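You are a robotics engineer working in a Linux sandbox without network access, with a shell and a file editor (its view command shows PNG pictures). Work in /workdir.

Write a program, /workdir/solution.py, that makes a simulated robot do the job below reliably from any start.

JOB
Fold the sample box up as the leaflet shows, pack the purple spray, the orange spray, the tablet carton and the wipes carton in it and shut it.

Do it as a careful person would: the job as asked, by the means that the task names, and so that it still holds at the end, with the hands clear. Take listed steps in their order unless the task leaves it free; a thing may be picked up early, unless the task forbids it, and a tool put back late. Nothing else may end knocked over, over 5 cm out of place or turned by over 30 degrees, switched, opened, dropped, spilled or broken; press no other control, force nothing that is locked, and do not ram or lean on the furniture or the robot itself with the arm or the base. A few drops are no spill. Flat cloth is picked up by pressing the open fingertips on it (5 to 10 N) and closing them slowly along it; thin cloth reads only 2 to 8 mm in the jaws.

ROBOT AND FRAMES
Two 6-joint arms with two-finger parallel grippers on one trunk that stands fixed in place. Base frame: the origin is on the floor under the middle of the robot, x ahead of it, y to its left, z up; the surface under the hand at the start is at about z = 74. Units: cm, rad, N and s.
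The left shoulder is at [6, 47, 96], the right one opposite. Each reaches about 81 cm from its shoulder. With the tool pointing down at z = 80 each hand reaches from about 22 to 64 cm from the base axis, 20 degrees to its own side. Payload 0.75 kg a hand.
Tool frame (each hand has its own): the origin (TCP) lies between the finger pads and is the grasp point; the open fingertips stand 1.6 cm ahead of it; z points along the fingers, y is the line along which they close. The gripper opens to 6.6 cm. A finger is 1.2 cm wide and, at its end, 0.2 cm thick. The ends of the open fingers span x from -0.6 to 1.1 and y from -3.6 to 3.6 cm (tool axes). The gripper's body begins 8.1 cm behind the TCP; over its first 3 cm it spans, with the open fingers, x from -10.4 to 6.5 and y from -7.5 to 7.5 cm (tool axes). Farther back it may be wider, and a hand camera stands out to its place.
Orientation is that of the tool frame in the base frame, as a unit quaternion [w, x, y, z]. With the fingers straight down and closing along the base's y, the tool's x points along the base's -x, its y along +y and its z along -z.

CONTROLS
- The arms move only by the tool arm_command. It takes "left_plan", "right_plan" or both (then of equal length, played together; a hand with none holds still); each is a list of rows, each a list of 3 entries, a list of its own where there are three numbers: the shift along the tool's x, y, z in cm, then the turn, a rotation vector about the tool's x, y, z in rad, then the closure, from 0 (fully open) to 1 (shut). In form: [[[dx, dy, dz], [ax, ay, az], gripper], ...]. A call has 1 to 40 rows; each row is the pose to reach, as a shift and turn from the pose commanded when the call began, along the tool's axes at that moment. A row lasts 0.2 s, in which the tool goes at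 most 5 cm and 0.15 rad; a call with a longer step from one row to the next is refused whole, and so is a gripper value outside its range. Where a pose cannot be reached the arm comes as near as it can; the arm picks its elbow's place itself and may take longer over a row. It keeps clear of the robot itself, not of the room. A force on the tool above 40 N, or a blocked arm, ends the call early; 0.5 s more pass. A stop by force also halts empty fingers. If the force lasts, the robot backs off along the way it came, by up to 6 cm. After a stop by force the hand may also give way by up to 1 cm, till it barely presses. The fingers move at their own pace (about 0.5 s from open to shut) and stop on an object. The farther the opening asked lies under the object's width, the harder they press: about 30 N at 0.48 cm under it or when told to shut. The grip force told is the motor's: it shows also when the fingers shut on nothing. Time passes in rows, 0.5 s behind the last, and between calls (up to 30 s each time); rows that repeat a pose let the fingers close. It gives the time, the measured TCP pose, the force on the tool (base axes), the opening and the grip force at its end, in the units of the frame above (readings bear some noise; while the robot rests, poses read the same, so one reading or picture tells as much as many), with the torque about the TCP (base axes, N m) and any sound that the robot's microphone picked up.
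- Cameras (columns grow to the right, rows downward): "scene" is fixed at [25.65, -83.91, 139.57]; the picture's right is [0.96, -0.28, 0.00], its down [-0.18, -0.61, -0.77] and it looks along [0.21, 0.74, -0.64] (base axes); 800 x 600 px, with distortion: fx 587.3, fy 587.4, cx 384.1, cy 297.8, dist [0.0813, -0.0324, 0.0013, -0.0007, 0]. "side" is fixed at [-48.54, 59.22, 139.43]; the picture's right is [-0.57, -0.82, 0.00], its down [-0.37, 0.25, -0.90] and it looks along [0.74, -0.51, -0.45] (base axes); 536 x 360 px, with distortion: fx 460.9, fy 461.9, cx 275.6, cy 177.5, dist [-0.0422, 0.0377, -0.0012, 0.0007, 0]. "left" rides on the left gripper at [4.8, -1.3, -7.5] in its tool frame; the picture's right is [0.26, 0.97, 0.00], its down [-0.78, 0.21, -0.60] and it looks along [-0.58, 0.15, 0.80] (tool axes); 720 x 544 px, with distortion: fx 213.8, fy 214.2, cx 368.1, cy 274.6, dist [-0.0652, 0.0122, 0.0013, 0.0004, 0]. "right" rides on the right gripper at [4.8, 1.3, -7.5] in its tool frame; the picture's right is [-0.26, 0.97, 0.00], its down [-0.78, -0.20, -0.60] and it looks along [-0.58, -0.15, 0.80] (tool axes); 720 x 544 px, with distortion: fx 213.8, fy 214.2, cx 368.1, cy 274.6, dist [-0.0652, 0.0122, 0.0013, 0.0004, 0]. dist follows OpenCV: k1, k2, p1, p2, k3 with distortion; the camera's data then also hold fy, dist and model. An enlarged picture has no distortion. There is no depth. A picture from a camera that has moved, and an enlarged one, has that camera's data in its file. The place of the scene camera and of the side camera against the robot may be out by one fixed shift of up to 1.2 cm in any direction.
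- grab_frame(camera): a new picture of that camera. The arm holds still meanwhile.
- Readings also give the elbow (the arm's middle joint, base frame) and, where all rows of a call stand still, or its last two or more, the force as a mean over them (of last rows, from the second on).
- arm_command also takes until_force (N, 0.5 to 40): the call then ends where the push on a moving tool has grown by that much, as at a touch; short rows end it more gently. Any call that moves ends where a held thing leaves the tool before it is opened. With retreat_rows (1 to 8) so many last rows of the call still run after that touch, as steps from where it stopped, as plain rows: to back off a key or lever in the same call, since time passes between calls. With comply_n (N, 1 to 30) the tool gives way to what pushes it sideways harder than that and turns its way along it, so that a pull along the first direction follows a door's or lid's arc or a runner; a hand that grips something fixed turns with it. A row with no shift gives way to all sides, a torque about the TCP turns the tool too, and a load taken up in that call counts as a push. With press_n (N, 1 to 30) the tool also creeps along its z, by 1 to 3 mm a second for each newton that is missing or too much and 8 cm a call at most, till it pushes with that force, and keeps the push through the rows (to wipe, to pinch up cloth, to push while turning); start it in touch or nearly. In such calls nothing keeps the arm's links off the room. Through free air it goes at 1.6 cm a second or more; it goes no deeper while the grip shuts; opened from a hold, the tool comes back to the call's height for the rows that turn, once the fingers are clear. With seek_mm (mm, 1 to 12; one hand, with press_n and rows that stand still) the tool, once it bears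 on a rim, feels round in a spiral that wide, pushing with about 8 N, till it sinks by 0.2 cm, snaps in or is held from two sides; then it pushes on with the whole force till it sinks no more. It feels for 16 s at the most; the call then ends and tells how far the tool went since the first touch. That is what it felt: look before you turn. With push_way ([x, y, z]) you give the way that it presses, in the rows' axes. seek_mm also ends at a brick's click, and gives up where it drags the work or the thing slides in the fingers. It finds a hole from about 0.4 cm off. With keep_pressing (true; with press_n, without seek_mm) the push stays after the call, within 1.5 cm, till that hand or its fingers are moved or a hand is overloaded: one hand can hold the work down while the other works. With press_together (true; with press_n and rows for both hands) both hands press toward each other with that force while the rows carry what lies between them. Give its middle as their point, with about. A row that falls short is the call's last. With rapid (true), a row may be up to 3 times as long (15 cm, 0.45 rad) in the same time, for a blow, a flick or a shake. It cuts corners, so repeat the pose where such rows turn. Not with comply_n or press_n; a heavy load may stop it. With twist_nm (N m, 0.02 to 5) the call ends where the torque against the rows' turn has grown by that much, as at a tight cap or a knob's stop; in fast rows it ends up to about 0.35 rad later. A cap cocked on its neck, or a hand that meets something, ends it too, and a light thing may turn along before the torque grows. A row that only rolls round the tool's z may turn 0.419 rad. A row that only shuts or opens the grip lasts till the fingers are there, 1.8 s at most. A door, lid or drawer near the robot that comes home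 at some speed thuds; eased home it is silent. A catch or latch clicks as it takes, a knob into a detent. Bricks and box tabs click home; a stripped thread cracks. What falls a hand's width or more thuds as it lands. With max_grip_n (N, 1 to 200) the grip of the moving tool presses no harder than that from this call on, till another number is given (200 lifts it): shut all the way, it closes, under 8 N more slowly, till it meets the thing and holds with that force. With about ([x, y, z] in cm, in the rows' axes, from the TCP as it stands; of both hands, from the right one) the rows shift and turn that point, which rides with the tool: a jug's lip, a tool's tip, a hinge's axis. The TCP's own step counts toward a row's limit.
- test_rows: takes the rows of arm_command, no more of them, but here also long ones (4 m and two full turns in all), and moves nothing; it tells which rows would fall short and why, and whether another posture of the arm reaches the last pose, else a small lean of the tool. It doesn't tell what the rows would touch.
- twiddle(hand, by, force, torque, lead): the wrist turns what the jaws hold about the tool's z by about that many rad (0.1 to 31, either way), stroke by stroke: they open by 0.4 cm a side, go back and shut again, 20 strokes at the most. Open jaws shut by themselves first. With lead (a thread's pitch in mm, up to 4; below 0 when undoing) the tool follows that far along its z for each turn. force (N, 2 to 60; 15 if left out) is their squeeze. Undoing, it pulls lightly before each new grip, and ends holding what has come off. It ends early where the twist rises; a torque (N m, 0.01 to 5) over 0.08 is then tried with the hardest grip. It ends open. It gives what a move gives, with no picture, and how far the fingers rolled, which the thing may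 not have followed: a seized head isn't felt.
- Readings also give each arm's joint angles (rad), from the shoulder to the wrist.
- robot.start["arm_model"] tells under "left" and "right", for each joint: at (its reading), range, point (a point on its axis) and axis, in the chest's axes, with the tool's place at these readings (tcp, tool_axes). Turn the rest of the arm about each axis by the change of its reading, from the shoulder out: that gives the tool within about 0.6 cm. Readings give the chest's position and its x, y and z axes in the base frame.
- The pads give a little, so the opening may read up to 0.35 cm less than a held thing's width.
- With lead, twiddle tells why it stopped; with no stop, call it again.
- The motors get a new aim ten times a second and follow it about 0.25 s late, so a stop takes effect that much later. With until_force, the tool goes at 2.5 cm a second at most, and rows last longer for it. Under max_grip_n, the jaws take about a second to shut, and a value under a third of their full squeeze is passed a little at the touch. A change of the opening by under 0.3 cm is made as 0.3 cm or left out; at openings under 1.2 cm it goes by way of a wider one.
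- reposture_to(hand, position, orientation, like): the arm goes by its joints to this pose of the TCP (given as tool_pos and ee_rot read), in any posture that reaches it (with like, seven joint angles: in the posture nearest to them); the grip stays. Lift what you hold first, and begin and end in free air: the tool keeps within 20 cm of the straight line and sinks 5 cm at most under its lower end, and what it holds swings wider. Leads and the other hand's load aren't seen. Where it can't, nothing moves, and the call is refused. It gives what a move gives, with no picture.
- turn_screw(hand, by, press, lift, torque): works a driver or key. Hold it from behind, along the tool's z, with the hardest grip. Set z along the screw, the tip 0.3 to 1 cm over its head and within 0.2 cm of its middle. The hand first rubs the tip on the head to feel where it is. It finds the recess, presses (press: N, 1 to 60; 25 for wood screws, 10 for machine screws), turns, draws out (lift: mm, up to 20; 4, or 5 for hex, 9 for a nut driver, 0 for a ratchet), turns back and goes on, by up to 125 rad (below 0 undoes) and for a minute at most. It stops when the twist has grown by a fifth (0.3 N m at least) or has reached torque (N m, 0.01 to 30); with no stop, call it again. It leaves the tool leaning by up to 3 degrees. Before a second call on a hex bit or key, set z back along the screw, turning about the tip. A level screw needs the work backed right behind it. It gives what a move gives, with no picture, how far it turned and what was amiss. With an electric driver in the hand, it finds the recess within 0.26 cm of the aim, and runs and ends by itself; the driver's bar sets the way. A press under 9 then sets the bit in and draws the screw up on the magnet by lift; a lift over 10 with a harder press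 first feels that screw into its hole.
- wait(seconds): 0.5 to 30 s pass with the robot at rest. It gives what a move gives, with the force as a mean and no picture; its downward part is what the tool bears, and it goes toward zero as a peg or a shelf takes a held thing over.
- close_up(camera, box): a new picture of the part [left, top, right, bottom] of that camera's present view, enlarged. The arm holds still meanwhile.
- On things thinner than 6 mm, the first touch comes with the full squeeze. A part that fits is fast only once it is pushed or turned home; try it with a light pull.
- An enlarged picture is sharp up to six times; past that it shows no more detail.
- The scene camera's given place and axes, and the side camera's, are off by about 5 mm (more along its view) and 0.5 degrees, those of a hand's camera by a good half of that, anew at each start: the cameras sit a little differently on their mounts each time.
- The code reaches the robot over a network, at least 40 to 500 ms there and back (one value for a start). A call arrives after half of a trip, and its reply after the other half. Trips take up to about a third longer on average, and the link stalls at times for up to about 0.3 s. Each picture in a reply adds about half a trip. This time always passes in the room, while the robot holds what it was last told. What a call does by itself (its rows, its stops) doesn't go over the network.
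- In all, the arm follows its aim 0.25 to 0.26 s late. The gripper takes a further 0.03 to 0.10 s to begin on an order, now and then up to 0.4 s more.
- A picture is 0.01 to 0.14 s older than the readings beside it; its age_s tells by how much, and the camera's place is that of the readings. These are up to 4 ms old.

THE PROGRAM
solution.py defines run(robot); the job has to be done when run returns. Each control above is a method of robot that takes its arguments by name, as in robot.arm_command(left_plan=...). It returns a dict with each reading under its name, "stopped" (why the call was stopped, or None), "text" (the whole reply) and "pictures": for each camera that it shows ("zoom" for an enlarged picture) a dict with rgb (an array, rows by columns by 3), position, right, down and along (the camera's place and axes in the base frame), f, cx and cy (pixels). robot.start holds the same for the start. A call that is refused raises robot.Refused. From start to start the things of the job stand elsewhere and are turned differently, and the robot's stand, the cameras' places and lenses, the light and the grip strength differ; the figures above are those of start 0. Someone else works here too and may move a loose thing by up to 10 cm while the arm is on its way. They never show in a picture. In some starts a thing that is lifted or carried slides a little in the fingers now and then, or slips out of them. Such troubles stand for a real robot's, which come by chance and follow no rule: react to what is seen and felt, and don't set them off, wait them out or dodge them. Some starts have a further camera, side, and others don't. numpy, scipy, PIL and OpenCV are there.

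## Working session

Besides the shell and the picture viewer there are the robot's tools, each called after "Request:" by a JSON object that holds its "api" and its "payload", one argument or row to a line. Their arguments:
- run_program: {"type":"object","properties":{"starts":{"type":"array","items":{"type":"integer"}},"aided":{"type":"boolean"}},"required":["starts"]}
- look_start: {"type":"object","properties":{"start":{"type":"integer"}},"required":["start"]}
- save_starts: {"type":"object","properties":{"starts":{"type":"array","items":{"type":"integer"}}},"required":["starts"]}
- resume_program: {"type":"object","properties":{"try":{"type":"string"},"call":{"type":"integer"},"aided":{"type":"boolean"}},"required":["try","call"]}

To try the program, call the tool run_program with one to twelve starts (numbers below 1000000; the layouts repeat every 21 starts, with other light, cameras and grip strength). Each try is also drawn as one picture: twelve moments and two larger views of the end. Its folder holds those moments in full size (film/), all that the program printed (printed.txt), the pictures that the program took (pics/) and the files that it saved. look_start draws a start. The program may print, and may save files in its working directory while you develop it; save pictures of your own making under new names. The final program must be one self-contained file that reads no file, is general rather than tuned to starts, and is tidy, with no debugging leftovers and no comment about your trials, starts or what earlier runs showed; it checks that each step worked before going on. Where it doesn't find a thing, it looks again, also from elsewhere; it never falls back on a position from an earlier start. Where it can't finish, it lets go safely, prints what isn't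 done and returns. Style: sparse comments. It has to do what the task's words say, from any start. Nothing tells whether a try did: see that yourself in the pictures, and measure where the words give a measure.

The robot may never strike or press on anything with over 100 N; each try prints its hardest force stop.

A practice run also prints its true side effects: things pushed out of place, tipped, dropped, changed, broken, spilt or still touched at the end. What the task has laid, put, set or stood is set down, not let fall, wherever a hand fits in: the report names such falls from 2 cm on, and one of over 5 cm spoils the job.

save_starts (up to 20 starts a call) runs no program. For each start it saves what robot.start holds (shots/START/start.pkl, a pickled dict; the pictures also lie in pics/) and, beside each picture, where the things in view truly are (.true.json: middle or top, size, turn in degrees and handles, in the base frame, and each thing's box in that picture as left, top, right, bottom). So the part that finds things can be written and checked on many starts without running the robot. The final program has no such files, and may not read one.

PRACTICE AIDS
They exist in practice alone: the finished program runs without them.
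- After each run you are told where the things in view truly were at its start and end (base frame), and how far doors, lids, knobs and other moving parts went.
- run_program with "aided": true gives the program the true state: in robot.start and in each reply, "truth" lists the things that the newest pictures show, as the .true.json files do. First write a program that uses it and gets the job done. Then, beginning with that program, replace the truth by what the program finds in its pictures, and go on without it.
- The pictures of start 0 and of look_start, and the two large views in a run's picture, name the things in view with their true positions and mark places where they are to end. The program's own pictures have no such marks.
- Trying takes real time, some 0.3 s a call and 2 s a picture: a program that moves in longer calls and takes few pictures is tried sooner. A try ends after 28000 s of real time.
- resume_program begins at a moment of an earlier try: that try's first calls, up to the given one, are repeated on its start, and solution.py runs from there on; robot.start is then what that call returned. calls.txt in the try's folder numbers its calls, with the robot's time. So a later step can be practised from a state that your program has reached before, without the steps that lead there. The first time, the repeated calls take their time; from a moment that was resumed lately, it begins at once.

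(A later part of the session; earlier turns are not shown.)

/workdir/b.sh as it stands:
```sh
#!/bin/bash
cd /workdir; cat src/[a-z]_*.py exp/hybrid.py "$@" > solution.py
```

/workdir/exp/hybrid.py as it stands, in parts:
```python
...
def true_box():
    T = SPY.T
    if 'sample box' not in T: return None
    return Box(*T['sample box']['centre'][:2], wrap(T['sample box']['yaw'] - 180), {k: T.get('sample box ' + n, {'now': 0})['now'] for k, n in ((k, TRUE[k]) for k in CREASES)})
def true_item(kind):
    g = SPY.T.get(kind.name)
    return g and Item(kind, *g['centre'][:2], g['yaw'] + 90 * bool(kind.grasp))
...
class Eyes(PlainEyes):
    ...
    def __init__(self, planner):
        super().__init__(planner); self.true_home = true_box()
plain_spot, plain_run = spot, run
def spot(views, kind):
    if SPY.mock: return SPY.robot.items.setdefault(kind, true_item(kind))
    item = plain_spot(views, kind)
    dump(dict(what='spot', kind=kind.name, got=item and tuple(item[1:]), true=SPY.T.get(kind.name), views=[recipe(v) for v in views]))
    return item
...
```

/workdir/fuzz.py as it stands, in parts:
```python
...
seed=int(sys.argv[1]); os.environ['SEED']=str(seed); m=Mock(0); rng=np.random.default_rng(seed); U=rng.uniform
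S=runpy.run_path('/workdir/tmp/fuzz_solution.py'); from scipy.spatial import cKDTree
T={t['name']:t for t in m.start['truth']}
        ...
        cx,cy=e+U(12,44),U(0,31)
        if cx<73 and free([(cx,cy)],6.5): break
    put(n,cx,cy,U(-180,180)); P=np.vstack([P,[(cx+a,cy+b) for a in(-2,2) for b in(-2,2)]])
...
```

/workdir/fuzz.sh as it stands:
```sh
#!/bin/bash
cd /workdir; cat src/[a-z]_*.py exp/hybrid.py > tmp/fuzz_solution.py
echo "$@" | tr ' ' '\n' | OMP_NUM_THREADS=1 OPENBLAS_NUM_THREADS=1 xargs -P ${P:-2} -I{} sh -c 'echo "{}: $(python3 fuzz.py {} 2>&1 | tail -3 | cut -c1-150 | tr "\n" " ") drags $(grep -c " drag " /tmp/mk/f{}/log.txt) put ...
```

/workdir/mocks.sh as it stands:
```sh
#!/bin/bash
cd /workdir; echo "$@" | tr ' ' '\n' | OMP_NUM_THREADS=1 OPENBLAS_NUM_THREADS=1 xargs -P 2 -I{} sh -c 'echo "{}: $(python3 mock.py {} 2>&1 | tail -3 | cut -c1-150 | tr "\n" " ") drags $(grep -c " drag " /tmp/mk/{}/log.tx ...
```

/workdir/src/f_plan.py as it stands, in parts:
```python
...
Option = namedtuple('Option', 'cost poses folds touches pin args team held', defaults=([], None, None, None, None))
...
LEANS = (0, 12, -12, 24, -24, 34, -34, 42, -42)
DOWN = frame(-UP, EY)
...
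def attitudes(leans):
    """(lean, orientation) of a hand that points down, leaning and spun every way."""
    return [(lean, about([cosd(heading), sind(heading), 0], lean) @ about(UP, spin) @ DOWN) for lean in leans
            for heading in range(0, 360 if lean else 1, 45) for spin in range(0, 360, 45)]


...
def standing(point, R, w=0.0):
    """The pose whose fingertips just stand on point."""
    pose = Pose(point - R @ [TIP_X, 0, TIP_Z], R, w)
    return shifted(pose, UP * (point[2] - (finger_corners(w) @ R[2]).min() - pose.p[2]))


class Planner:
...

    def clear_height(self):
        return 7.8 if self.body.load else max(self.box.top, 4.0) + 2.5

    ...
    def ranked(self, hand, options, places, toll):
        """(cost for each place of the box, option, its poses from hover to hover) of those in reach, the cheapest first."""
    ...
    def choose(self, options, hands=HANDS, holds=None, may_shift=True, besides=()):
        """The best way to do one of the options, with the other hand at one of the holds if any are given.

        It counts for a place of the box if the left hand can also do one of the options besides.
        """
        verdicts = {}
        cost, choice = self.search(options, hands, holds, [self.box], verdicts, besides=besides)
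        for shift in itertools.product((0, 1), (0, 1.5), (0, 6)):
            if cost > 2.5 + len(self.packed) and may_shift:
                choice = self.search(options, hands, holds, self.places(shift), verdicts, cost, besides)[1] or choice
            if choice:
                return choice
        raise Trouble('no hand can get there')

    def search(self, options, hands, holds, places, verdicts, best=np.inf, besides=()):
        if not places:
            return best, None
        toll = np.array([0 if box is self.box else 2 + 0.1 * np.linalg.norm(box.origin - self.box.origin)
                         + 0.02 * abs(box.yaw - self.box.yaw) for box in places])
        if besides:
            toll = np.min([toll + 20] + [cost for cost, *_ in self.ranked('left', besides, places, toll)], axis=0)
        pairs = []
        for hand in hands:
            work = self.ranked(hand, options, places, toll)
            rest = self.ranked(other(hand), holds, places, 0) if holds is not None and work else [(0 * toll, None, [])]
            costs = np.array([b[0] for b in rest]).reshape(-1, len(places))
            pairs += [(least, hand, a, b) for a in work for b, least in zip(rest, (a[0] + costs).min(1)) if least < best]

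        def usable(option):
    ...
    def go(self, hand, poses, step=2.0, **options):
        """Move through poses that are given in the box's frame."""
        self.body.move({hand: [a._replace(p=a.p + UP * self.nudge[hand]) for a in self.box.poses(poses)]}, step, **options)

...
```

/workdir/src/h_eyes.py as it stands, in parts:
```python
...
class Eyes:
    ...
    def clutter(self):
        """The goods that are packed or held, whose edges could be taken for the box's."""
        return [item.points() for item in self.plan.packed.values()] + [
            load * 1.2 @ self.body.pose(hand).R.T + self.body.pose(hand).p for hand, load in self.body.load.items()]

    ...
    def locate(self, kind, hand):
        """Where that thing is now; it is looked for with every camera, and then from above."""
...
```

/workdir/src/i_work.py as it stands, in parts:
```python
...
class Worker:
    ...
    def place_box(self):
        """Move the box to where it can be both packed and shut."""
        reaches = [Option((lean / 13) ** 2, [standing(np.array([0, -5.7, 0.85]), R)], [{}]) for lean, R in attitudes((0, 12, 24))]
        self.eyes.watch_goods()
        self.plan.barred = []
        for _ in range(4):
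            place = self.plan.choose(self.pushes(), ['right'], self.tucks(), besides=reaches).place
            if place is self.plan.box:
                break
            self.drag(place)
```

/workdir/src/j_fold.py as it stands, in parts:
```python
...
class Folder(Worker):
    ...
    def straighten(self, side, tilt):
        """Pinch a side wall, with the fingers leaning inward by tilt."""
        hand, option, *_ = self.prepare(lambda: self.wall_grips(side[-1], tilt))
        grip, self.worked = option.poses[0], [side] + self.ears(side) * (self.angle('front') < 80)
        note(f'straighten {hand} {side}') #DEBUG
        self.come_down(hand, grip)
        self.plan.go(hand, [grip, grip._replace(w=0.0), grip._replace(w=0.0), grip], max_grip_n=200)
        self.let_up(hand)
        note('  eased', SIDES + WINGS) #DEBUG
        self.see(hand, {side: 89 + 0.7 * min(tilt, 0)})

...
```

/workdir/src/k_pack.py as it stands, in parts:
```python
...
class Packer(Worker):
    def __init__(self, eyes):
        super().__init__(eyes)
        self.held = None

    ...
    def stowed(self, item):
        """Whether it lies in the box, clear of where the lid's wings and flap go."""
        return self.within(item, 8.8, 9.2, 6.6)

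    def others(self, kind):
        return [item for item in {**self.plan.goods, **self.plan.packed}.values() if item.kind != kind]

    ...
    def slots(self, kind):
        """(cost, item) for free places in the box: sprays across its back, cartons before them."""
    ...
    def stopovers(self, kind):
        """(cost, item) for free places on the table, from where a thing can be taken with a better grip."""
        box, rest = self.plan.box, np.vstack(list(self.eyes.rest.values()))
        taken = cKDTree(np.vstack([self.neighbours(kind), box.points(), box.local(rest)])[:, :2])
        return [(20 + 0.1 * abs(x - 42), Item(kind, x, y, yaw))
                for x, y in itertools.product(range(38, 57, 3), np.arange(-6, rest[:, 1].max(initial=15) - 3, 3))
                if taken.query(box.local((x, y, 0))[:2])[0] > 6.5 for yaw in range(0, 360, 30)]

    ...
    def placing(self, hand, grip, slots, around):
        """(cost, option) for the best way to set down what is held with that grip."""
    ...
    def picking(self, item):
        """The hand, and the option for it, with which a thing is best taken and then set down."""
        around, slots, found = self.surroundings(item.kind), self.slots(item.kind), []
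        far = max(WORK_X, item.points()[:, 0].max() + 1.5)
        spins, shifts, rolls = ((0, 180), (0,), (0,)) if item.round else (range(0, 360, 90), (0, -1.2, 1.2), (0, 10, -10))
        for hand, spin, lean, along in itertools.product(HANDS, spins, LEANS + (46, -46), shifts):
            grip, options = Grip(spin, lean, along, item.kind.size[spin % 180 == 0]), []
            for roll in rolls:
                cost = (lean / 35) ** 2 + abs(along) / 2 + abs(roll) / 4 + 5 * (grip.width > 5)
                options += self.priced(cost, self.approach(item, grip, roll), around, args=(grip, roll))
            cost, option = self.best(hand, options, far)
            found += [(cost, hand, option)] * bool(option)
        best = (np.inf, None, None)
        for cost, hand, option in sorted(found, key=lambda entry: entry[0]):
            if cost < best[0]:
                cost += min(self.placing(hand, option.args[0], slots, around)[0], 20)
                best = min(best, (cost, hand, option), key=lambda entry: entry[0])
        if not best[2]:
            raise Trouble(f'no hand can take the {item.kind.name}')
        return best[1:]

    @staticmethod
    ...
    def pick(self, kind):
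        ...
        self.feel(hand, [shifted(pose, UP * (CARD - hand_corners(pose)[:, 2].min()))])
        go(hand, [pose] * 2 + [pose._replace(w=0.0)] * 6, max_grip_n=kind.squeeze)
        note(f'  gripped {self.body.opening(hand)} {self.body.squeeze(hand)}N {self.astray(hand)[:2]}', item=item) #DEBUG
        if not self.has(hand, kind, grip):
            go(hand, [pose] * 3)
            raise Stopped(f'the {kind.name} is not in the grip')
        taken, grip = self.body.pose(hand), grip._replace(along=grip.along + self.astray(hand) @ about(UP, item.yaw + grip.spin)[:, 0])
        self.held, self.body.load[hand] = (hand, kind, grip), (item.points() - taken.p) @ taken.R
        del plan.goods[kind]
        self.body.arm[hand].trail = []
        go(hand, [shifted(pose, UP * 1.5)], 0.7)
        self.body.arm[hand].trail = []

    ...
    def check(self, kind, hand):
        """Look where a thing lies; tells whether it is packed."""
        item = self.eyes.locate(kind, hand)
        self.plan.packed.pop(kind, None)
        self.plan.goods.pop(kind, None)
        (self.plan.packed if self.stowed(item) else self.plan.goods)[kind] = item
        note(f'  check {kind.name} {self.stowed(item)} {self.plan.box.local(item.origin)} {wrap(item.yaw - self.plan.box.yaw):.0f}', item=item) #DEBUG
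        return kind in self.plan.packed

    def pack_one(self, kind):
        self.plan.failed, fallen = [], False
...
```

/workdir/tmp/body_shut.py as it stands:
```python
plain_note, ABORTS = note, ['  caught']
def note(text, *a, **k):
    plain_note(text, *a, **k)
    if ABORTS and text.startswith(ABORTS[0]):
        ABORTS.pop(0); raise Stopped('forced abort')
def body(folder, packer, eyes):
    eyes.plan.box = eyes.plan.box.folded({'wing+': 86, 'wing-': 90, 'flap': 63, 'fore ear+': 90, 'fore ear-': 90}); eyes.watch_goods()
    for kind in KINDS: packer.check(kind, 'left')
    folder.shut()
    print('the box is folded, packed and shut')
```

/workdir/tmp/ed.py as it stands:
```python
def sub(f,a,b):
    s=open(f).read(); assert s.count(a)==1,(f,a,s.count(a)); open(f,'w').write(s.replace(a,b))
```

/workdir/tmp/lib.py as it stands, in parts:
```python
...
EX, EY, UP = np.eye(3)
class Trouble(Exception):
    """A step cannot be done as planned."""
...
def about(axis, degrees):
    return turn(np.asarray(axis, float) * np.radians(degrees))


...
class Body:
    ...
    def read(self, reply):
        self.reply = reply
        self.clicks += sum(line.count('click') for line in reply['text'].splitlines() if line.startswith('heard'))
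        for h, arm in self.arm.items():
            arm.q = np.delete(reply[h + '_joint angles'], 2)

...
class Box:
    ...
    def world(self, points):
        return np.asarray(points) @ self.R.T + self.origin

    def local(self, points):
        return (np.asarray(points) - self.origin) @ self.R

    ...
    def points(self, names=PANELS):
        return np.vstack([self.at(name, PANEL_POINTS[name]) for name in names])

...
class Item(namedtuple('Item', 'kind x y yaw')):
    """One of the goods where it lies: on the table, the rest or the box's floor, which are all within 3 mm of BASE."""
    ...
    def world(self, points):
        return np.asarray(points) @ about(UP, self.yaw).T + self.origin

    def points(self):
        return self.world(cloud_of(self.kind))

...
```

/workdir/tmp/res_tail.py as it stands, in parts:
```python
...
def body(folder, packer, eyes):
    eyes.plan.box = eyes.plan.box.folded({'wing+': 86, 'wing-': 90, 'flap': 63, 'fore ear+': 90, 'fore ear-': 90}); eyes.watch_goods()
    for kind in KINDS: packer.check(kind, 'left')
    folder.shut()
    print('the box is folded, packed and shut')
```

```bash
cd /workdir && cat > tmp/e1.py <<'E'
import sys; sys.path.insert(0,'tmp')
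from ed import sub
sub('src/f_plan.py','''    def clear_height(self):''','''    def contents(self):
        """The goods that are packed; their places are kept in the box's frame, so that they go where it goes."""
        return [Item(kind, *self.box.world(place)[:2], self.box.yaw + yaw) for kind, (place, yaw) in self.packed.items()]

    def clear_height(self):''')
sub('src/f_plan.py','''        It counts for a place of the box if the left hand can also do one of the options besides.''','''        It counts for a place of the box if the left hand can also do one of each list of options besides.''')
sub('src/f_plan.py','''        if besides:
            toll = np.min([toll + 20] + [cost for cost, *_ in self.ranked('left', besides, places, toll)], axis=0)''','''        for others in besides:
            toll = np.min([toll + 20] + [cost for cost, *_ in self.ranked('left', others, places, toll)], axis=0)''')
sub('src/h_eyes.py','''[item.points() for item in self.plan.packed.values()] + [''','''[item.points() for item in self.plan.contents()] + [''')
sub('src/k_pack.py','''        return [item for item in {**self.plan.goods, **self.plan.packed}.values() if item.kind != kind]''','''        return [item for item in [*self.plan.goods.values(), *self.plan.contents()] if item.kind != kind]''')
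sub('src/k_pack.py','''        item = self.eyes.locate(kind, hand)
        self.plan.packed.pop(kind, None)
        self.plan.goods.pop(kind, None)
        (self.plan.packed if self.stowed(item) else self.plan.goods)[kind] = item
''','''        plan, item = self.plan, self.eyes.locate(kind, hand)
        plan.packed.pop(kind, None)
        plan.goods.pop(kind, None)
        if self.stowed(item):
            plan.packed[kind] = plan.box.local(item.origin), item.yaw - plan.box.yaw
        else:
            plan.goods[kind] = item
''')
sub('src/k_pack.py','''        return kind in self.plan.packed

    def pack_one''','''        return kind in plan.packed

    def pack_one''')
sub('src/k_pack.py','''        del plan.goods[kind]
        self.body.arm[hand].trail = []
        go(hand''','''        del plan.goods[kind]
        go(hand''')
sub('src/i_work.py','''        reaches = [Option((lean / 13) ** 2, [standing(np.array([0, -5.7, 0.85]), R)], [{}]) for lean, R in attitudes((0, 12, 24))]
''','''        reaches = [[Option((lean / 13) ** 2, [standing(np.array([0, -5.7, 0.85]), R)], [{}]) for lean, R in attitudes((0, 12, 24))]]
        reaches += [[Option((lean / 35) ** 2, [standing(np.array([x, 3.4, 0.85]), about(UP, spin) @ about(EY, lean) @ DOWN, 5.0)], [{}])
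                     for spin in range(0, 360, 90) for lean in LEANS[:5]] for x in (-3.7, 3.7)]
''')
sub('src/k_pack.py','''        best = (np.inf, None, None)
        for cost, hand, option in sorted(found, key=lambda entry: entry[0]):
            if cost < best[0]:
                cost += min(self.placing(hand, option.args[0], slots, around)[0], 20)
                best = min(best, (cost, hand, option), key=lambda entry: entry[0])
        if not best[2]:
            raise Trouble(f'no hand can take the {item.kind.name}')
        return best[1:]
''','''        for places in (self.slots(item.kind), self.stopovers(item.kind)):
            best = (np.inf, None, None)
            for cost, hand, option in sorted(found, key=lambda entry: entry[0]):
                if cost < best[0]:
                    cost += self.placing(hand, option.args[0], places, around)[0]
                    best = min(best, (cost, hand, option), key=lambda entry: entry[0])
            if best[0] < 20 or best[2] and places is not slots:
                return best[1:]
        raise Trouble(f'no hand can take the {item.kind.name}')
''')
E
sed -n '/def picking/,/return best/p' src/k_pack.py; cat tmp/ed.py
```

```text
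    def picking(self, item):
        """The hand, and the option for it, with which a thing is best taken and then set down."""
        around, slots, found = self.surroundings(item.kind), self.slots(item.kind), []
        far = max(WORK_X, item.points()[:, 0].max() + 1.5)
        spins, shifts, rolls = ((0, 180), (0,), (0,)) if item.round else (range(0, 360, 90), (0, -1.2, 1.2), (0, 10, -10))
        for hand, spin, lean, along in itertools.product(HANDS, spins, LEANS + (46, -46), shifts):
            grip, options = Grip(spin, lean, along, item.kind.size[spin % 180 == 0]), []
            for roll in rolls:
                cost = (lean / 35) ** 2 + abs(along) / 2 + abs(roll) / 4 + 5 * (grip.width > 5)
                options += self.priced(cost, self.approach(item, grip, roll), around, args=(grip, roll))
            cost, option = self.best(hand, options, far)
            found += [(cost, hand, option)] * bool(option)
        best = (np.inf, None, None)
        for cost, hand, option in sorted(found, key=lambda entry: entry[0]):
            if cost < best[0]:
                cost += min(self.placing(hand, option.args[0], slots, around)[0], 20)
                best = min(best, (cost, hand, option), key=lambda entry: entry[0])
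        if not best[2]:
            raise Trouble(f'no hand can take the {item.kind.name}')
        return best[1:]
def sub(f,a,b):
    s=open(f).read(); assert s.count(a)==1,(f,a,s.count(a)); open(f,'w').write(s.replace(a,b))
```

```bash
cd /workdir && python3 - <<'E'
s=open('tmp/e1.py').read()
i=s.index("sub('src/k_pack.py','''        best = (np.inf")
s=s[:i]+'''sub('src/k_pack.py',"""                cost += min(self.placing(hand, option.args[0], slots, around)[0], 20)
                best = min(best, (cost, hand, option), key=lambda entry: entry[0])
""","""                more = self.placing(hand, option.args[0], slots, around)[0]
                if more == np.inf and cost + STOPOVER < best[0]:
                    more = self.placing(hand, option.args[0], self.stopovers(item.kind), around)[0]
                best = min(best, (cost + more, hand, option), key=lambda entry: entry[0])
""")
sub('src/k_pack.py','WIDER = 0.55','WIDER, STOPOVER = 0.55, 20')
sub('src/k_pack.py',"""        return [(20 + 0.1 * abs(x - 42), Item(kind, x, y, yaw))
                for x, y in itertools.product(range(38, 57, 3), np.arange""","""        return [(STOPOVER + 0.1 * abs(x - 42), Item(kind, x, y, yaw))
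                for x, y in itertools.product((41, 44, 38, 47, 50, 53, 56), np.arange""")
'''
exec(s)
E
python3 - <<'E'
import sys; sys.path.insert(0,'/workdir/tmp')
from ed import sub
sub('/workdir/fuzz.py',"if cx<73 and free","if np.hypot(cx-6,cy-47)<71.5 and free")
sub('/workdir/exp/hybrid.py',"""    if SPY.mock: return SPY.robot.items.setdefault(kind, true_item(kind))
""","""    if SPY.mock: return next((i for i in SPY.robot.plan.contents() if i.kind == kind), None) or SPY.robot.items.setdefault(kind, true_item(kind))
""")
sub('/workdir/exp/hybrid.py',"""        super().__init__(planner); self.true_home = true_box()
""","""        super().__init__(planner); self.true_home = true_box()
        if SPY.mock: SPY.robot.plan = planner
""")
E
grep -n "packed" mkres.py tmp/body_shut.py; ./b.sh; time ./mocks.sh $(seq 0 19)
```

```text
tmp/body_shut.py:10:    print('the box is folded, packed and shut')
0: CRASH TypeError: can't multiply sequence by non-int of type 'numpy.bool' mock ok 1037.1999999999991 415  drags 2 puts 0 !! 0
1: CRASH TypeError: can't multiply sequence by non-int of type 'numpy.bool' mock ok 1226.9999999999989 483  drags 7 puts 0 !! 0
2: CRASH TypeError: can't multiply sequence by non-int of type 'numpy.bool' mock ok 1082.7999999999993 430  drags 3 puts 0 !! 0
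3: CRASH TypeError: can't multiply sequence by non-int of type 'numpy.bool' mock ok 1190.799999999999 469  drags 7 puts 0 !! 0
4: CRASH TypeError: can't multiply sequence by non-int of type 'numpy.bool' mock ok 1159.7999999999995 464  drags 5 puts 0 !! 0
5: CRASH TypeError: can't multiply sequence by non-int of type 'numpy.bool' mock ok 827.1999999999991 314  drags 5 puts 0 !! 0
6: CRASH TypeError: can't multiply sequence by non-int of type 'numpy.bool' mock ok 685.199999999999 268  drags 5 puts 0 !! 0
7: CRASH TypeError: can't multiply sequence by non-int of type 'numpy.bool' mock ok 1046.9999999999989 418  drags 2 puts 0 !! 0
8: CRASH TypeError: can't multiply sequence by non-int of type 'numpy.bool' mock ok 1197.0 463  drags 6 puts 0 !! 0
9: CRASH TypeError: can't multiply sequence by non-int of type 'numpy.bool' mock ok 719.3999999999991 274  drags 4 puts 0 !! 0
10: CRASH TypeError: can't multiply sequence by non-int of type 'numpy.bool' mock ok 1218.3999999999992 472  drags 6 puts 0 !! 0
11: CRASH TypeError: can't multiply sequence by non-int of type 'numpy.bool' mock ok 1272.1999999999994 497  drags 8 puts 0 !! 0
12: CRASH TypeError: can't multiply sequence by non-int of type 'numpy.bool' mock ok 1112.3999999999994 444  drags 5 puts 0 !! 0
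13: CRASH TypeError: can't multiply sequence by non-int of type 'numpy.bool' mock ok 1157.3999999999996 456  drags 5 puts 0 !! 0
14: CRASH TypeError: can't multiply sequence by non-int of type 'numpy.bool' mock ok 855.7999999999992 326  drags 4 puts 0 !! 0
15: CRASH TypeError: can't multiply sequence by non-int of type 'numpy.bool' mock ok 1148.1999999999994 456  drags 5 puts 0 !! 0
16: CRASH TypeError: can't multiply sequence by non-int of type 'numpy.bool' mock ok 1133.1999999999991 444  drags 4 puts 0 !! 0
17: CRASH TypeError: can't multiply sequence by non-int of type 'numpy.bool' mock ok 1062.1999999999996 422  drags 2 puts 0 !! 0
18: CRASH TypeError: can't multiply sequence by non-int of type 'numpy.bool' mock ok 1220.9999999999998 474  drags 7 puts 0 !! 0
19: CRASH TypeError: can't multiply sequence by non-int of type 'numpy.bool' mock ok 809.199999999999 308  drags 6 puts 0 !! 0
real	3m25.156s
user	4m26.586s
sys	0m2.101s
```

```bash
cd /workdir && sed -i "s/\[side\] + self.ears(side) \* (self.angle('front') < 80)/[side] + self.ears(side) * bool(self.angle('front') < 80)/" src/j_fold.py && grep -n "[])] \* (\|[A-Z] \* (" src/*.py | cut -c1-190; ./b.sh; time ./mocks.sh $(seq 0 19)
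```

```text
src/b_arm.py:62:        R3 = R1 @ turn(EY * (a[1] + a[2]))
src/b_arm.py:101:        waist, shoulder, elbow = np.moveaxis(100 * self.FELT * (self.sign * ways)[..., :3], -1, 0)
src/d_view.py:134:                line @ self.R.T * (self.f[0] / ((points - self.t) @ self.R[:, 2]))[:, None])
src/e_goods.py:12:WORTH = np.pad([[(1.5 if drawn == seen else 0 if (drawn, seen) in BLURRED else -0.6) * (0.4 if drawn == 'white' else 1)
src/e_goods.py:80:        view.shades = (nearest * (view.free > 0.5) * (view.rgb.max(2) > np.where(nearest > SHADE['teal'], 0.22, DARK))).astype('u1')
src/e_goods.py:97:    return np.array([worth.sum(), np.abs(worth).sum()]) * (depth / view.f[0]) ** 2 * depth / np.linalg.norm(item.origin - view.t)
src/f_plan.py:43:    return shifted(pose, UP * (point[2] - (finger_corners(w) @ R[2]).min() - pose.p[2]))
src/g_moves.py:157:        tip = faces[-1, 0, -1] - depth * np.array([cosd(steep), sind(steep)]) - [TIP_THICK * (steep > 180), 0]
src/g_moves.py:188:            state = {'back': box.angles['back'] * (1 - f) + top * f, 'lid': box.angles['lid'] * (1 - f) + 3 * f}
src/g_moves.py:278:        shape = p + np.vstack([tip, tip + (upper - tip) * part[:, None], tip + UP * (self.TOP - height) * bool(gap)])
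src/h_eyes.py:46:        return sum(view.cover(box) * (np.linalg.norm(view.t - guess.origin) / view.f[0]) ** 2 for view in views)
src/h_eyes.py:55:            names = [name] + [PANELS[name].parent] * (PANELS[name].parent in changed)
src/h_eyes.py:106:            parts += [part @ pose.R.T + pose.p for part in np.split(finger_corners(pose.w), 2) + HOUSING * (hand != camera)]
src/h_eyes.py:134:            return sum(view.cover(Box(*place)) * (np.linalg.norm(view.t - [40, 0, TABLE]) / view.f[0]) ** 2 for view in views)
src/h_eyes.py:232:        bare = sum(view.sample(view.lit * (view.rgb.mean(2) > 0.62) * (view.rgb[..., 0] - view.rgb[..., 2] < BROWN), view.pixels(ground))
src/i_work.py:81:        self.plan.go(hand, [self.plan.hover(pose), shifted(pose, UP * (stop + 1.5)), shifted(pose, UP * stop)], 3.0)
src/i_work.py:125:        grips = self.wall_grips(walls, -SPREAD * (box.angles['front'] > 80)) if walls else [
src/k_pack.py:35:            xs = (-4.8, -3.7, 3.7, 4.8) + (0,) * (len(self.plan.packed) > 2)
src/k_pack.py:141:        self.feel(hand, [shifted(pose, UP * (CARD - hand_corners(pose)[:, 2].min()))])
src/k_pack.py:177:        pose = shifted(pose, -np.clip(off, -0.7, 0.7) * (np.abs(off) > 0.3))
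1: the box is folded, packed and shut mock ok 1592.999999999998 624  drags 9 puts 4 !! 1
0: the box is folded, packed and shut mock ok 1391.5999999999992 550  drags 3 puts 4 !! 1
3: the box is folded, packed and shut mock ok 1536.9999999999982 605  drags 8 puts 4 !! 1
2: the box is folded, packed and shut mock ok 1483.5999999999995 582  drags 6 puts 4 !! 1
4: the box is folded, packed and shut mock ok 1504.1999999999994 600  drags 6 puts 4 !! 1
5: the box is folded, packed and shut mock ok 1585.1999999999987 620  drags 8 puts 4 !! 1
7: the box is folded, packed and shut mock ok 1411.999999999999 557  drags 3 puts 4 !! 1
6: the box is folded, packed and shut mock ok 1671.1999999999978 661  drags 11 puts 5 !! 1
8: the box is folded, packed and shut mock ok 1549.9999999999993 602  drags 8 puts 4 !! 1
9: the box is folded, packed and shut mock ok 1569.3999999999983 623  drags 8 puts 4 !! 1
10: the box is folded, packed and shut mock ok 1588.1999999999982 614  drags 8 puts 4 !! 1
11: the box is folded, packed and shut mock ok 1623.9999999999986 634  drags 9 puts 4 !! 1
12: the box is folded, packed and shut mock ok 1465.7999999999993 581  drags 6 puts 4 !! 1
13: the box is folded, packed and shut mock ok 1533.1999999999996 599  drags 7 puts 4 !! 1
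14: the box is folded, packed and shut mock ok 1517.7999999999981 591  drags 5 puts 4 !! 1
15: the box is folded, packed and shut mock ok 1508.799999999999 597  drags 7 puts 4 !! 1
16: the box is folded, packed and shut mock ok 1488.7999999999995 582  drags 5 puts 4 !! 1
17: the box is folded, packed and shut mock ok 1419.5999999999988 563  drags 4 puts 4 !! 1
18: the box is folded, packed and shut mock ok 1557.3999999999996 606  drags 8 puts 4 !! 1
19: the box is folded, packed and shut mock ok 1663.9999999999989 646  drags 10 puts 4 !! 1
real	5m39.961s
user	9m0.655s
sys	0m2.614s
```

```bash
cd /workdir && cat src/g_moves.py
```

```text
# ---------------------------------------------------------------- the moves that fold card

PIN_FORCE, HOLD_FORCE, MOST_TILT, SPREAD = 22.0, 18.0, 46.0, 4.0
YIELD, SET, MOST_BENT = 15.0, 0.62, 171.0
LOCKED = {'front': 90.0, 'rim': 79.0, 'inner': 100.0}


def rest_of(bent):
    """Where a crease comes to rest after it has been bent that far."""
    return SET * max(bent - YIELD, 0)


class Section:
    """A cut across a chain of parallel creases: s runs outward from the first one, h up from the table."""

    def __init__(self, chain, along, lean, side):
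        self.chain, self.along, self.lean, self.side = chain, along, lean, side
        panel = PANELS[chain[0]]
        self.out = panel.out
        self.axis = np.cross(self.out, UP)
        self.foot = panel.hinge * [1, 1, 0] + self.axis * along
        last = PANEL_POINTS[chain[-1]] - self.foot
        self.lengths = np.diff([(PANELS[name].hinge - self.foot) @ self.out for name in chain]
                               + [(last[np.abs(last @ self.axis) < 0.8] @ self.out).max()])

    def faces(self, angles):
        """Points (panel, face, place along it, s and h) on the outer and the inner face of each panel."""
        a = np.cumsum([angles[name] for name in self.chain])
        ways, normals = np.column_stack([cosd(a), sind(a)]), np.column_stack([-sind(a), cosd(a)])
        spans = ways * self.lengths[:, None]
        middles = (np.cumsum(spans, 0) - spans + [0, CARD / 2])[:, None] + np.linspace(0, 1, 49)[:, None] * spans[:, None]
        return np.stack([middles + normals[:, None] * face for face in (-CARD / 2, CARD / 2)], 1)

    def place(self, tip, tilt, w, force=0.0, finger=-1):
        """The pose with the inner (-1) or the outer (1) fingertip at tip."""
        R = about(self.axis, tilt) @ about(self.out, self.lean) @ frame(-UP, self.out * self.side)
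        return tip_pose(self.foot + self.out * tip[0] + UP * tip[1], R, w, finger * self.side, -UP * force)

    @staticmethod
    def reach(points, tip, tilt):
        """How far points are from the inner fingertip along the jaws and up the finger."""
        s, h = (np.reshape(points, (-1, 2)) - tip).T
        return s * cosd(tilt) + h * sind(tilt), h * cosd(tilt) - s * sind(tilt)

    def width(self, points, tip, tilt):
        """The opening at which the outer finger touches."""
        across, up = self.reach(points, tip, tilt)
        return (across - TIP_THICK - FACE_LEAN * np.maximum(up, 0))[up > -0.05].max(initial=0)


class Stroke(Section):
    """One finger pins the panel beside a crease; the other takes the flap's edge and the hand rolls over the pin."""

    def __init__(self, box, chain, goal, along, lean=0, side=1, dip=-3.0):
        super().__init__(chain, along, lean, side)
        self.name, self.start = chain[0], box.angles[chain[0]]
        faces = self.faces(box.angles)
        self.flat, self.extra = self.start < 7, 0.0
        self.level = dip if self.flat else -1.6
        self.pin = np.array([max(faces[..., 0].max() + (0.1 if self.flat else 0.8) - OPEN - TIP_THICK, 0.45 - self.lengths[0]), CARD])
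        self.course = self.plan_course(max(goal, self.start + 2.0))
        self.bent = self.course[-1][0]

    def plan_course(self, goal):
        """(fold, tilt, opening) such that the edge never has to slide up the finger."""
        depth = self.reach(self.faces({self.name: self.start})[0, 0, -1], self.pin, self.level)[1][0]
        course, tilt = [], self.level
        for angle in np.linspace(self.start, goal, int((goal - self.start) / 4) + 2):
            faces = self.faces({self.name: angle})[0]
            span = faces[0, -1] - self.pin
            left = depth * np.interp(angle - self.start, (0, 50), (1, 0.85))
            sticking = np.degrees(np.arctan2(span[1], span[0]) - np.arcsin(min(left / np.hypot(*span), 1)))
            if sticking > (31 if self.flat else 40 + 9 * (angle > 105)):
                break
            tilt = min(max(tilt, sticking, angle - 85), MOST_TILT)
            across, up = self.reach(faces, self.pin, tilt)
            if course and (across + FACE_LEAN * up)[up > 0].min(initial=9) < 0.5:
                break
            course.append((angle, tilt, self.width(faces, self.pin, tilt)))
        return course

    def pose(self, tilt, w, force=0.0, inward=0.0):
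        return self.place(self.pin, tilt, w)._replace(push=-UP * force - self.out * inward)

    def beside(self, gap, force=0.0):
        """The outer fingertip stands on the table, that far from the flat flap's edge."""
        return self.place((self.lengths[0] + gap - OPEN - TIP_THICK, CARD), self.level, OPEN, force)

    def pressed(self, angle, tilt, w, tighter=0.0):
        """The push is least while the hand rolls far over, where the arm's friction adds most to it."""
        force = np.interp(angle, (70, 110), (PIN_FORCE - 1, 17)) + self.extra
        pose = self.pose(tilt, w, force, np.interp(angle, (20, 90), (3, 1.5)))
        return pose._replace(w=w - tighter)

    def way_out(self, w):
        tilt = self.course[-1][1]
        if self.bent < 100:
            return [self.pose(tilt, min(w + more, OPEN), 12) for more in (0.3, 0.6, 0.9)]
        return [self.pose(tilt, max(w, 4.0), 10), self.pose(min(tilt, 26), OPEN, 6)]

    def option(self, cost, lean, side):
        self.lean, self.side = lean, side
        keys = [(self.start, self.level, OPEN), self.course[len(self.course) // 2], self.course[-1]]
        return Option(cost, [self.pressed(*key) for key in keys] + self.way_out(self.course[-1][2])[-1:],
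                      [{self.name: a} for a in [key[0] for key in keys] + [max(rest_of(self.bent), self.start)]],
                      [self.name, PANELS[self.name].parent], self.foot + self.out * self.pin[0], (self.along, lean, side))


class Prise(Section):
    """The outer finger, leaning back like a ramp, slips under the front flap and lifts it."""
    TILT, DEPTH, RAMP = -40, 1.6, 54

    def __init__(self, along, lean, side):
        super().__init__(FRONT_CHAIN, along, lean, side)
        self.states = [{'front': a, 'rim': min(a / 2, 12), 'inner': min(a / 2, 12)} for a in np.linspace(7, 58, 13)]
        tips = [np.array([11.2, 0.15]), np.array([9.3, 0.15])]
        for state in self.states:
            steep = max(sum(state.values()), self.RAMP)
            tips.append(self.faces(state)[-1, 0, -1] - self.DEPTH * np.array([cosd(steep), sind(steep)]) + [0.16, -0.13])
        self.poses = [self.place(tip, self.TILT, 5.0, finger=1) for tip in tips]
        self.states = [{}, {}] + self.states

    def option(self, cost, team):
        keys = [0, 1, 8, -1]
        return Option(cost, [self.poses[k] for k in keys], [self.states[k] for k in keys], FRONT_CHAIN, None, self, team=team)


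class Roll(Section):
    """The inner finger takes the inner wall over; the outer one follows behind the front wall, at the gap."""
    # front fold, top fold, tilt, depth, gap, least opening, push
    KEYS = [(55, 25, -26, 1.6, -9, 0.3, 6), (86, 34, -24, 1.5, -9, 4.7, 6), (85, 64, -22, 1.3, 0.6, 6.0, 12),
            (84, 95, -16, 1.2, 0.6, 4.7, 13), (86, 122, -4, 1.2, 0.3, 0.3, 14), (89, 150, 5, 1.2, 0, 0.3, 8), (91, 180, 5, 1.2, 0, 0.3, 0)]

    def __init__(self, box, along, lean, side):
        super().__init__(FRONT_CHAIN, along, lean, side)
        front, top = box.angles['front'], box.angles['rim'] + box.angles['inner']
        if top < 68:
            keys = [(front, top, -26, 1.5, -9, 0.3, 0)] + [key for key in self.KEYS if key[0] + key[1] > front + top + 15]
            self.states = [self.state(front, top)]
            self.poses = [shifted(self.over(*keys[0]), self.out * 1.2)]
        else:
            top = min(top, 140)
            keys = [(86, top, np.interp(top, (68, 122), (-34, -10)), 1.2, 0.2, 0.3, 0)] + [key for key in self.KEYS if key[1] > top + 5]
            self.states = [self.state(a, top) for a in (front, *np.linspace(front, 86, 5))]
            self.poses = [self.behind(state, 1.5 * (k == 0)) for k, state in enumerate(self.states)]
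        for f in np.linspace(0, len(keys) - 1, 5 * len(keys) - 4):
            key = [np.interp(f, range(len(keys)), column) for column in zip(*keys)]
            self.poses.append(self.over(*key))
            self.states.append(self.state(*key[:2]))

    @staticmethod
    def state(front, top):
        return {'front': front, 'rim': min(0.75 * top, 90), 'inner': max(0.25 * top, top - 90)}

    def over(self, front, top, tilt, depth, gap, least, push):
        faces, steep = self.faces(self.state(front, top)), max(front + top, 112 + tilt)
        tip = faces[-1, 0, -1] - depth * np.array([cosd(steep), sind(steep)]) - [TIP_THICK * (steep > 180), 0]
        pose = self.place(tip, tilt, np.clip(self.width(faces, tip, tilt) + gap, least, OPEN))
        return pose._replace(push=push * (UP * cosd(steep) - self.out * sind(steep)))

    def pinch(self, tilt, w=0.0):
        return self.place((-0.57, 1.6), tilt, 0.0)._replace(w=w)

    def behind(self, state, gap):
        """A top that is bent over already gives no hold, so the outer finger raises the wall."""
        steep = max(state['front'], Prise.RAMP)
        tip = self.faces(state)[0, 0, -1] - 1.2 * np.array([cosd(steep), sind(steep)]) + [0.16 + gap, -0.13]
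        return self.place(tip, Prise.TILT, OPEN, finger=1)

    def option(self, cost):
        keys = [0, 5, *range(6, len(self.poses), 5)]
        return Option(cost, [self.poses[k] for k in keys], [self.states[k] for k in keys],
                      FRONT_CHAIN + ['fore ear+', 'fore ear-'], None, self)


def lid_state(total):
    back = np.interp(total, (50, 100), (50, 90)) if total > 50 else total
    return {'back': back, 'lid': total - back}


class Lift:
    """The hand takes a wing, which pivots between the fingertips, and draws the back wall up by it."""

    def __init__(self, box, mark, side, top, tilt):
        self.args, wing, sign = (mark, side, top, tilt), 'wing' + mark, int(mark + '1')
        self.states, self.poses = [], []
        for f in np.linspace(0, 1, 19):
            state = {'back': box.angles['back'] * (1 - f) + top * f, 'lid': box.angles['lid'] * (1 - f) + 3 * f}
            point = box.folded(state).at(wing, [11.3 * sign, -19.8, CARD / 2])
            R = about(-EX, tilt * f - 10 * (1 - f)) @ frame(-UP, EX * side)
            outward = UP * sind(state['back']) - EY * cosd(state['back'])
            self.states.append(state)
            self.poses.append(Pose(point - R @ [TIP_X, 0, TIP_Z], R, 0.0, 2 * outward))

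    def option(self, cost):
        keys = [0, 9, 18, 10]
        return Option(cost, [self.poses[k]._replace(w=2.5 * (k in (0, 10))) for k in keys], [self.states[k] for k in keys],
                      ['wing' + self.args[0]], None, self.args, team=self.args[2])


class Push(Section):
    """Shut fingers take the lid over from behind, then back the box while its flap is tucked in."""
    AJAR = 150

    def __init__(self, box, lean, side, tilt):
        super().__init__(['back', 'lid'], 0, lean, side)
        self.tilt, self.lid = tilt, box.angles['lid']
        self.start = np.clip(box.angles['back'] + self.lid - 9, 13, self.AJAR - 20)
        self.first = shifted(self.pose(self.start), self.out * 3.0)

    def state(self, total):
        lid = max(lid_state(total)['lid'], self.lid)
        return {'back': total - lid, 'lid': lid}

    def pose(self, total, force=0.0):
        tilt = np.interp(total, (50, 110), (self.tilt, -32))
        steep, depth = max(total, 112 + tilt), np.interp(total, (40, 95, 118), (3.8, 3.0, 6.0))
        tip = self.faces(self.state(total))[1, 0, -1] - depth * np.array([cosd(steep), sind(steep)])
        return self.place(tip + [0.2 * sind(steep), 0], tilt, 0.0)._replace(
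            push=force * (UP * cosd(total) - self.out * sind(total)))

    def sweep(self, start, end):
        return [self.pose(total, 2) for total in np.linspace(start, end, int((end - start) / 4) + 2)]

    def behind(self, s, h=4.2, force=0.0):
        return self.place((s, h), -32, 0.0)._replace(push=-self.out * force)

    def option(self, cost):
        keys = np.linspace(self.start, self.AJAR, 4).tolist()
        return Option(cost, [self.first] + [self.pose(a) for a in keys] + [self.behind(0.2)],
                      [{}] + [self.state(a) for a in keys + [self.AJAR]], ['back', 'lid', 'flap'], None, self)


class Tuck(Section):
    """The hand holds the box by its rim, then straddles the lid's edge and steers the flap in behind the front wall."""
    TILT, SPAN, ON_FLAP = -29, 3.5, -30.6

    def __init__(self, box, lean, side, tilt):
        super().__init__(['front'], 0, lean, side)
        self.box, self.tilt, rest = box, tilt, box.angles['flap']
        self.rim = self.place((-0.35, 5.15), tilt, 0.0, HOLD_FORCE, finger=1)
        self.ready = self.place((4.0, 13.0), -40, self.SPAN, finger=1)
        self.catch = [self.pose(Push.AJAR, rest, gap=2.0), self.pose(Push.AJAR, rest), self.pose(Push.AJAR + 2, rest + 4, 2)]
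        self.keys = [(Push.AJAR + 2, rest + 4, 2), (155, max(85, rest + 4), 4), (158, 104, 6), (168, 104, 6)]

    def pose(self, total, flap, force=0.0, gap=0.0):
        there = self.box.folded({**lid_state(total), 'flap': flap})
        _, y, h = there.at('flap', [0, self.ON_FLAP, -gap - TIP_THICK])
        return self.place((y - self.foot[1], h), self.TILT, self.SPAN, finger=1)._replace(push=there.frames['flap'][0][:, 2] * force)

    def on_lid(self, total, force=0.0, gap=0.0):
        _, y, h = self.box.folded(lid_state(total)).at('lid', [0, -25.3, -gap - 0.1])
        return self.place((y - self.foot[1], h), np.interp(total, (168, 171, 180), (self.TILT, -15, 4)), self.SPAN, force)

    def option(self, cost):
        return Option(cost, [self.rim, self.ready, self.catch[0], self.pose(*self.keys[-1]), self.on_lid(180, 10)],
                      [{}] + [lid_state(Push.AJAR)] * 2 + [{**lid_state(total), 'flap': 108} for total in (168, 180)],
                      ['lid', 'flap', 'rim', 'front', 'inner'], None, self)


class Sweep:
    """One finger of the open hand takes an ear round; it begins low, so that the wall stays upright and the ear off the floor."""
    GOAL, TOP = 181.0, 4.7

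    def __init__(self, ear, heading, lean, tilt, side):
        self.ear, self.end = ear, np.array([np.sign(PANELS[ear].hinge[0]), PANELS[ear].out[1], 1])
        self.heading, self.slant, self.side = heading, np.tan(np.radians([tilt, lean])), side

    def pose(self, box, angle, gap=0.0):
        heading, w = self.heading + min(angle, 0), np.interp(angle, (0, 60), (OPEN, 4.4))
        across = self.end * [(cosd(heading), sind(heading), 0), (-sind(heading), cosd(heading), 0)]
        R = frame(-UP - self.slant @ across, across[0] * self.side)
        tip, upper = np.split((FINGER[:8] + EY * w / 2) * [1, self.side, 1] @ R.T, 2)
        there, height = box.folded({self.ear: angle}), np.interp(angle, (25, 110), (1.1, 2.9))
        point, outward = there.at(self.ear, self.end * [9.5 + height, 12.0, 0]), -there.frames[self.ear][0][:, 2]
        p = np.r_[point[:2] - tip.mean(0)[:2], height - tip[:, 2].min()]
        part = np.minimum((self.TOP - p[2] - tip[:, 2]) / (upper - tip)[:, 2], 1)
        shape = p + np.vstack([tip, tip + (upper - tip) * part[:, None], tip + UP * (self.TOP - height) * bool(gap)])
        return Pose(p + outward * (gap - ((shape - point) @ outward).min()), R, w)

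    def course(self, box, count):
        """The ear's angles and the hand's poses, from just outside the ear on."""
        angles = np.linspace(box.angles[self.ear], self.GOAL, count)
        return angles, [self.pose(box, angle, 0.9 * (k == 0)) for k, angle in enumerate(angles)]

    def options(self, box, cost):
        (angles, poses), touches = self.course(box, 6), [self.ear, PANELS[self.ear].parent]
        gap = min(finger_gap(shifted(poses[0], UP * height), box.points(touches)) for height in (0, 1.8, 3.6))
        return [Option(cost, poses, [{self.ear: angle} for angle in angles], touches, None, self)] * bool(gap > 0.6)


def floor_holds(spots, folds=({},)):
    """Ways to press on the box's floor with shut fingers."""
    return [Option((lean / 40) ** 2 + 0.2 * rank, [standing(np.array([*spot, CARD]), R)._replace(push=-UP * HOLD_FORCE)]
                   * len(folds), folds, pin=np.array([*spot, 0.0]))
            for rank, spot in enumerate(spots) for lean, R in attitudes((0, 18, 32, 44))]


def wall_holds(box, folds):
    """Ways to press crosswise on the top of a side wall with shut fingers."""
    found = []
    for (name, sign), along, lean, spin in itertools.product(zip(SIDES, (1, -1)), (0, 3), LEANS, (0, 180)):
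        pose = standing(box.at(name, [14.42 * sign, along, CARD / 2]), about(EX, lean) @ about(UP, spin) @ DOWN)
        found.append(Option((lean / 40) ** 2 + along / 10, [pose._replace(push=-UP * HOLD_FORCE)] * len(folds), folds, [name]))
    return found


def wall_grips(marks, tilt, w=5.0, height=2.0):
    """Ways to take a side wall between the fingers."""
    found = []
    for mark, along, lean, side in itertools.product(marks, (0, -3, 3), LEANS, (1, -1)):
        cut = Section(['side' + mark], along, lean, side)
        R = about(cut.axis, tilt) @ about(cut.out, lean) @ frame(-UP, cut.out * side)
        pose = standing(cut.foot - cut.out * height * sind(tilt) + UP * height, R)._replace(w=w)
        found.append(Option((lean / 30) ** 2, [pose, shifted(pose, UP * 3)], [{}], cut.chain, team=mark))
    return found
```

```bash
cd /workdir && for n in 1 6 11 19 5; do echo "== $n: $(grep -v "  op \|bent\|miss\|between\|gripped\|  down\|pinch\|seat\|  up\|eased\|check\|  top\|ajar\|caught\|tuck\|rolled\|pressed" /tmp/mk/$n/log.txt | awk '{ if ($3=="drag") printf "DRAG%s ", $6; else if ($3=="stroke") printf "s "; else printf "%s ", $3}')"; done
```

```text
== 1: DRAG(34.3,-10.9,-5) s s s s s s DRAG(38.7,-10.7,-36) s s s s s DRAG(34.4,-7.6,0) sweep DRAG(36.4,-10.7,-24) sweep sweep DRAG(36.4,-10.5,12) sweep prise DRAG(30.6,-7.4,12) roll roll s s s DRAG(32.9,2.0,12) s s s s s s s straighten DRAG(37.5,1.5,12) straighten lift DRAG(33.7,1.8,12) pick put pick put pick put pick put push !! 
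== 6: DRAG(35.9,-10.4,15) s s s s s DRAG(35.8,-10.7,24) DRAG(37.6,-10.6,12) s DRAG(39.3,-10.7,-24) s s s s DRAG(39.8,-10.4,12) sweep sweep sweep sweep straighten prise DRAG(40.0,-7.6,12) roll roll s s s s s s DRAG(40.5,-7.9,0) s s s s straighten straighten DRAG(36.2,-10.4,-0) DRAG(36.0,-10.6,-12) DRAG(37.9,-10.5,-12) lift DRAG(35.6,1.8,-12) pick put pick put pick put pick put pick put push !! 
== 11: DRAG(32.0,-14.4,26) s s s s s s DRAG(38.4,-14.6,0) s s s s s DRAG(32.3,-11.4,-0) sweep DRAG(36.0,-11.4,-12) sweep sweep DRAG(35.7,-11.2,12) sweep prise DRAG(36.1,-11.1,0) roll DRAG(36.1,-4.9,0) roll s s s DRAG(38.2,-1.8,0) s s s s s s s straighten straighten lift DRAG(35.0,-2.3,0) pick put pick put pick put pick put push !! 
== 19: s s s DRAG(31.4,-10.0,31) s s DRAG(35.6,-10.0,24) s s s s DRAG(37.4,-10.2,-12) s DRAG(33.6,-7.0,0) sweep DRAG(35.6,-10.0,-24) sweep sweep DRAG(35.6,-10.0,12) sweep prise straighten DRAG(31.1,-7.0,12) roll straighten roll s s s DRAG(33.6,1.6,12) s s s s s s s straighten DRAG(37.8,1.7,12) straighten lift DRAG(37.7,4.9,0) pick put pick put pick put pick put push !! 
== 5: DRAG(34.2,-5.8,22) s s s s s DRAG(38.2,-11.7,0) s s s s s s DRAG(34.2,-8.8,-0) sweep DRAG(36.2,-8.7,-24) sweep sweep DRAG(36.3,-8.7,12) sweep prise straighten DRAG(34.1,-5.4,12) roll roll s s s s s s s s s straighten DRAG(38.2,-5.6,11) straighten lift DRAG(34.1,7.1,12) pick put pick put pick put pick put push !! 
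```

```bash
cd /workdir && (P=1 nohup ./fuzz.sh 3 12 25 36 49 $(seq 200 260) > tmp/fuzz2.txt 2>&1 &) ; sleep 2; echo started
```

```text
started
```

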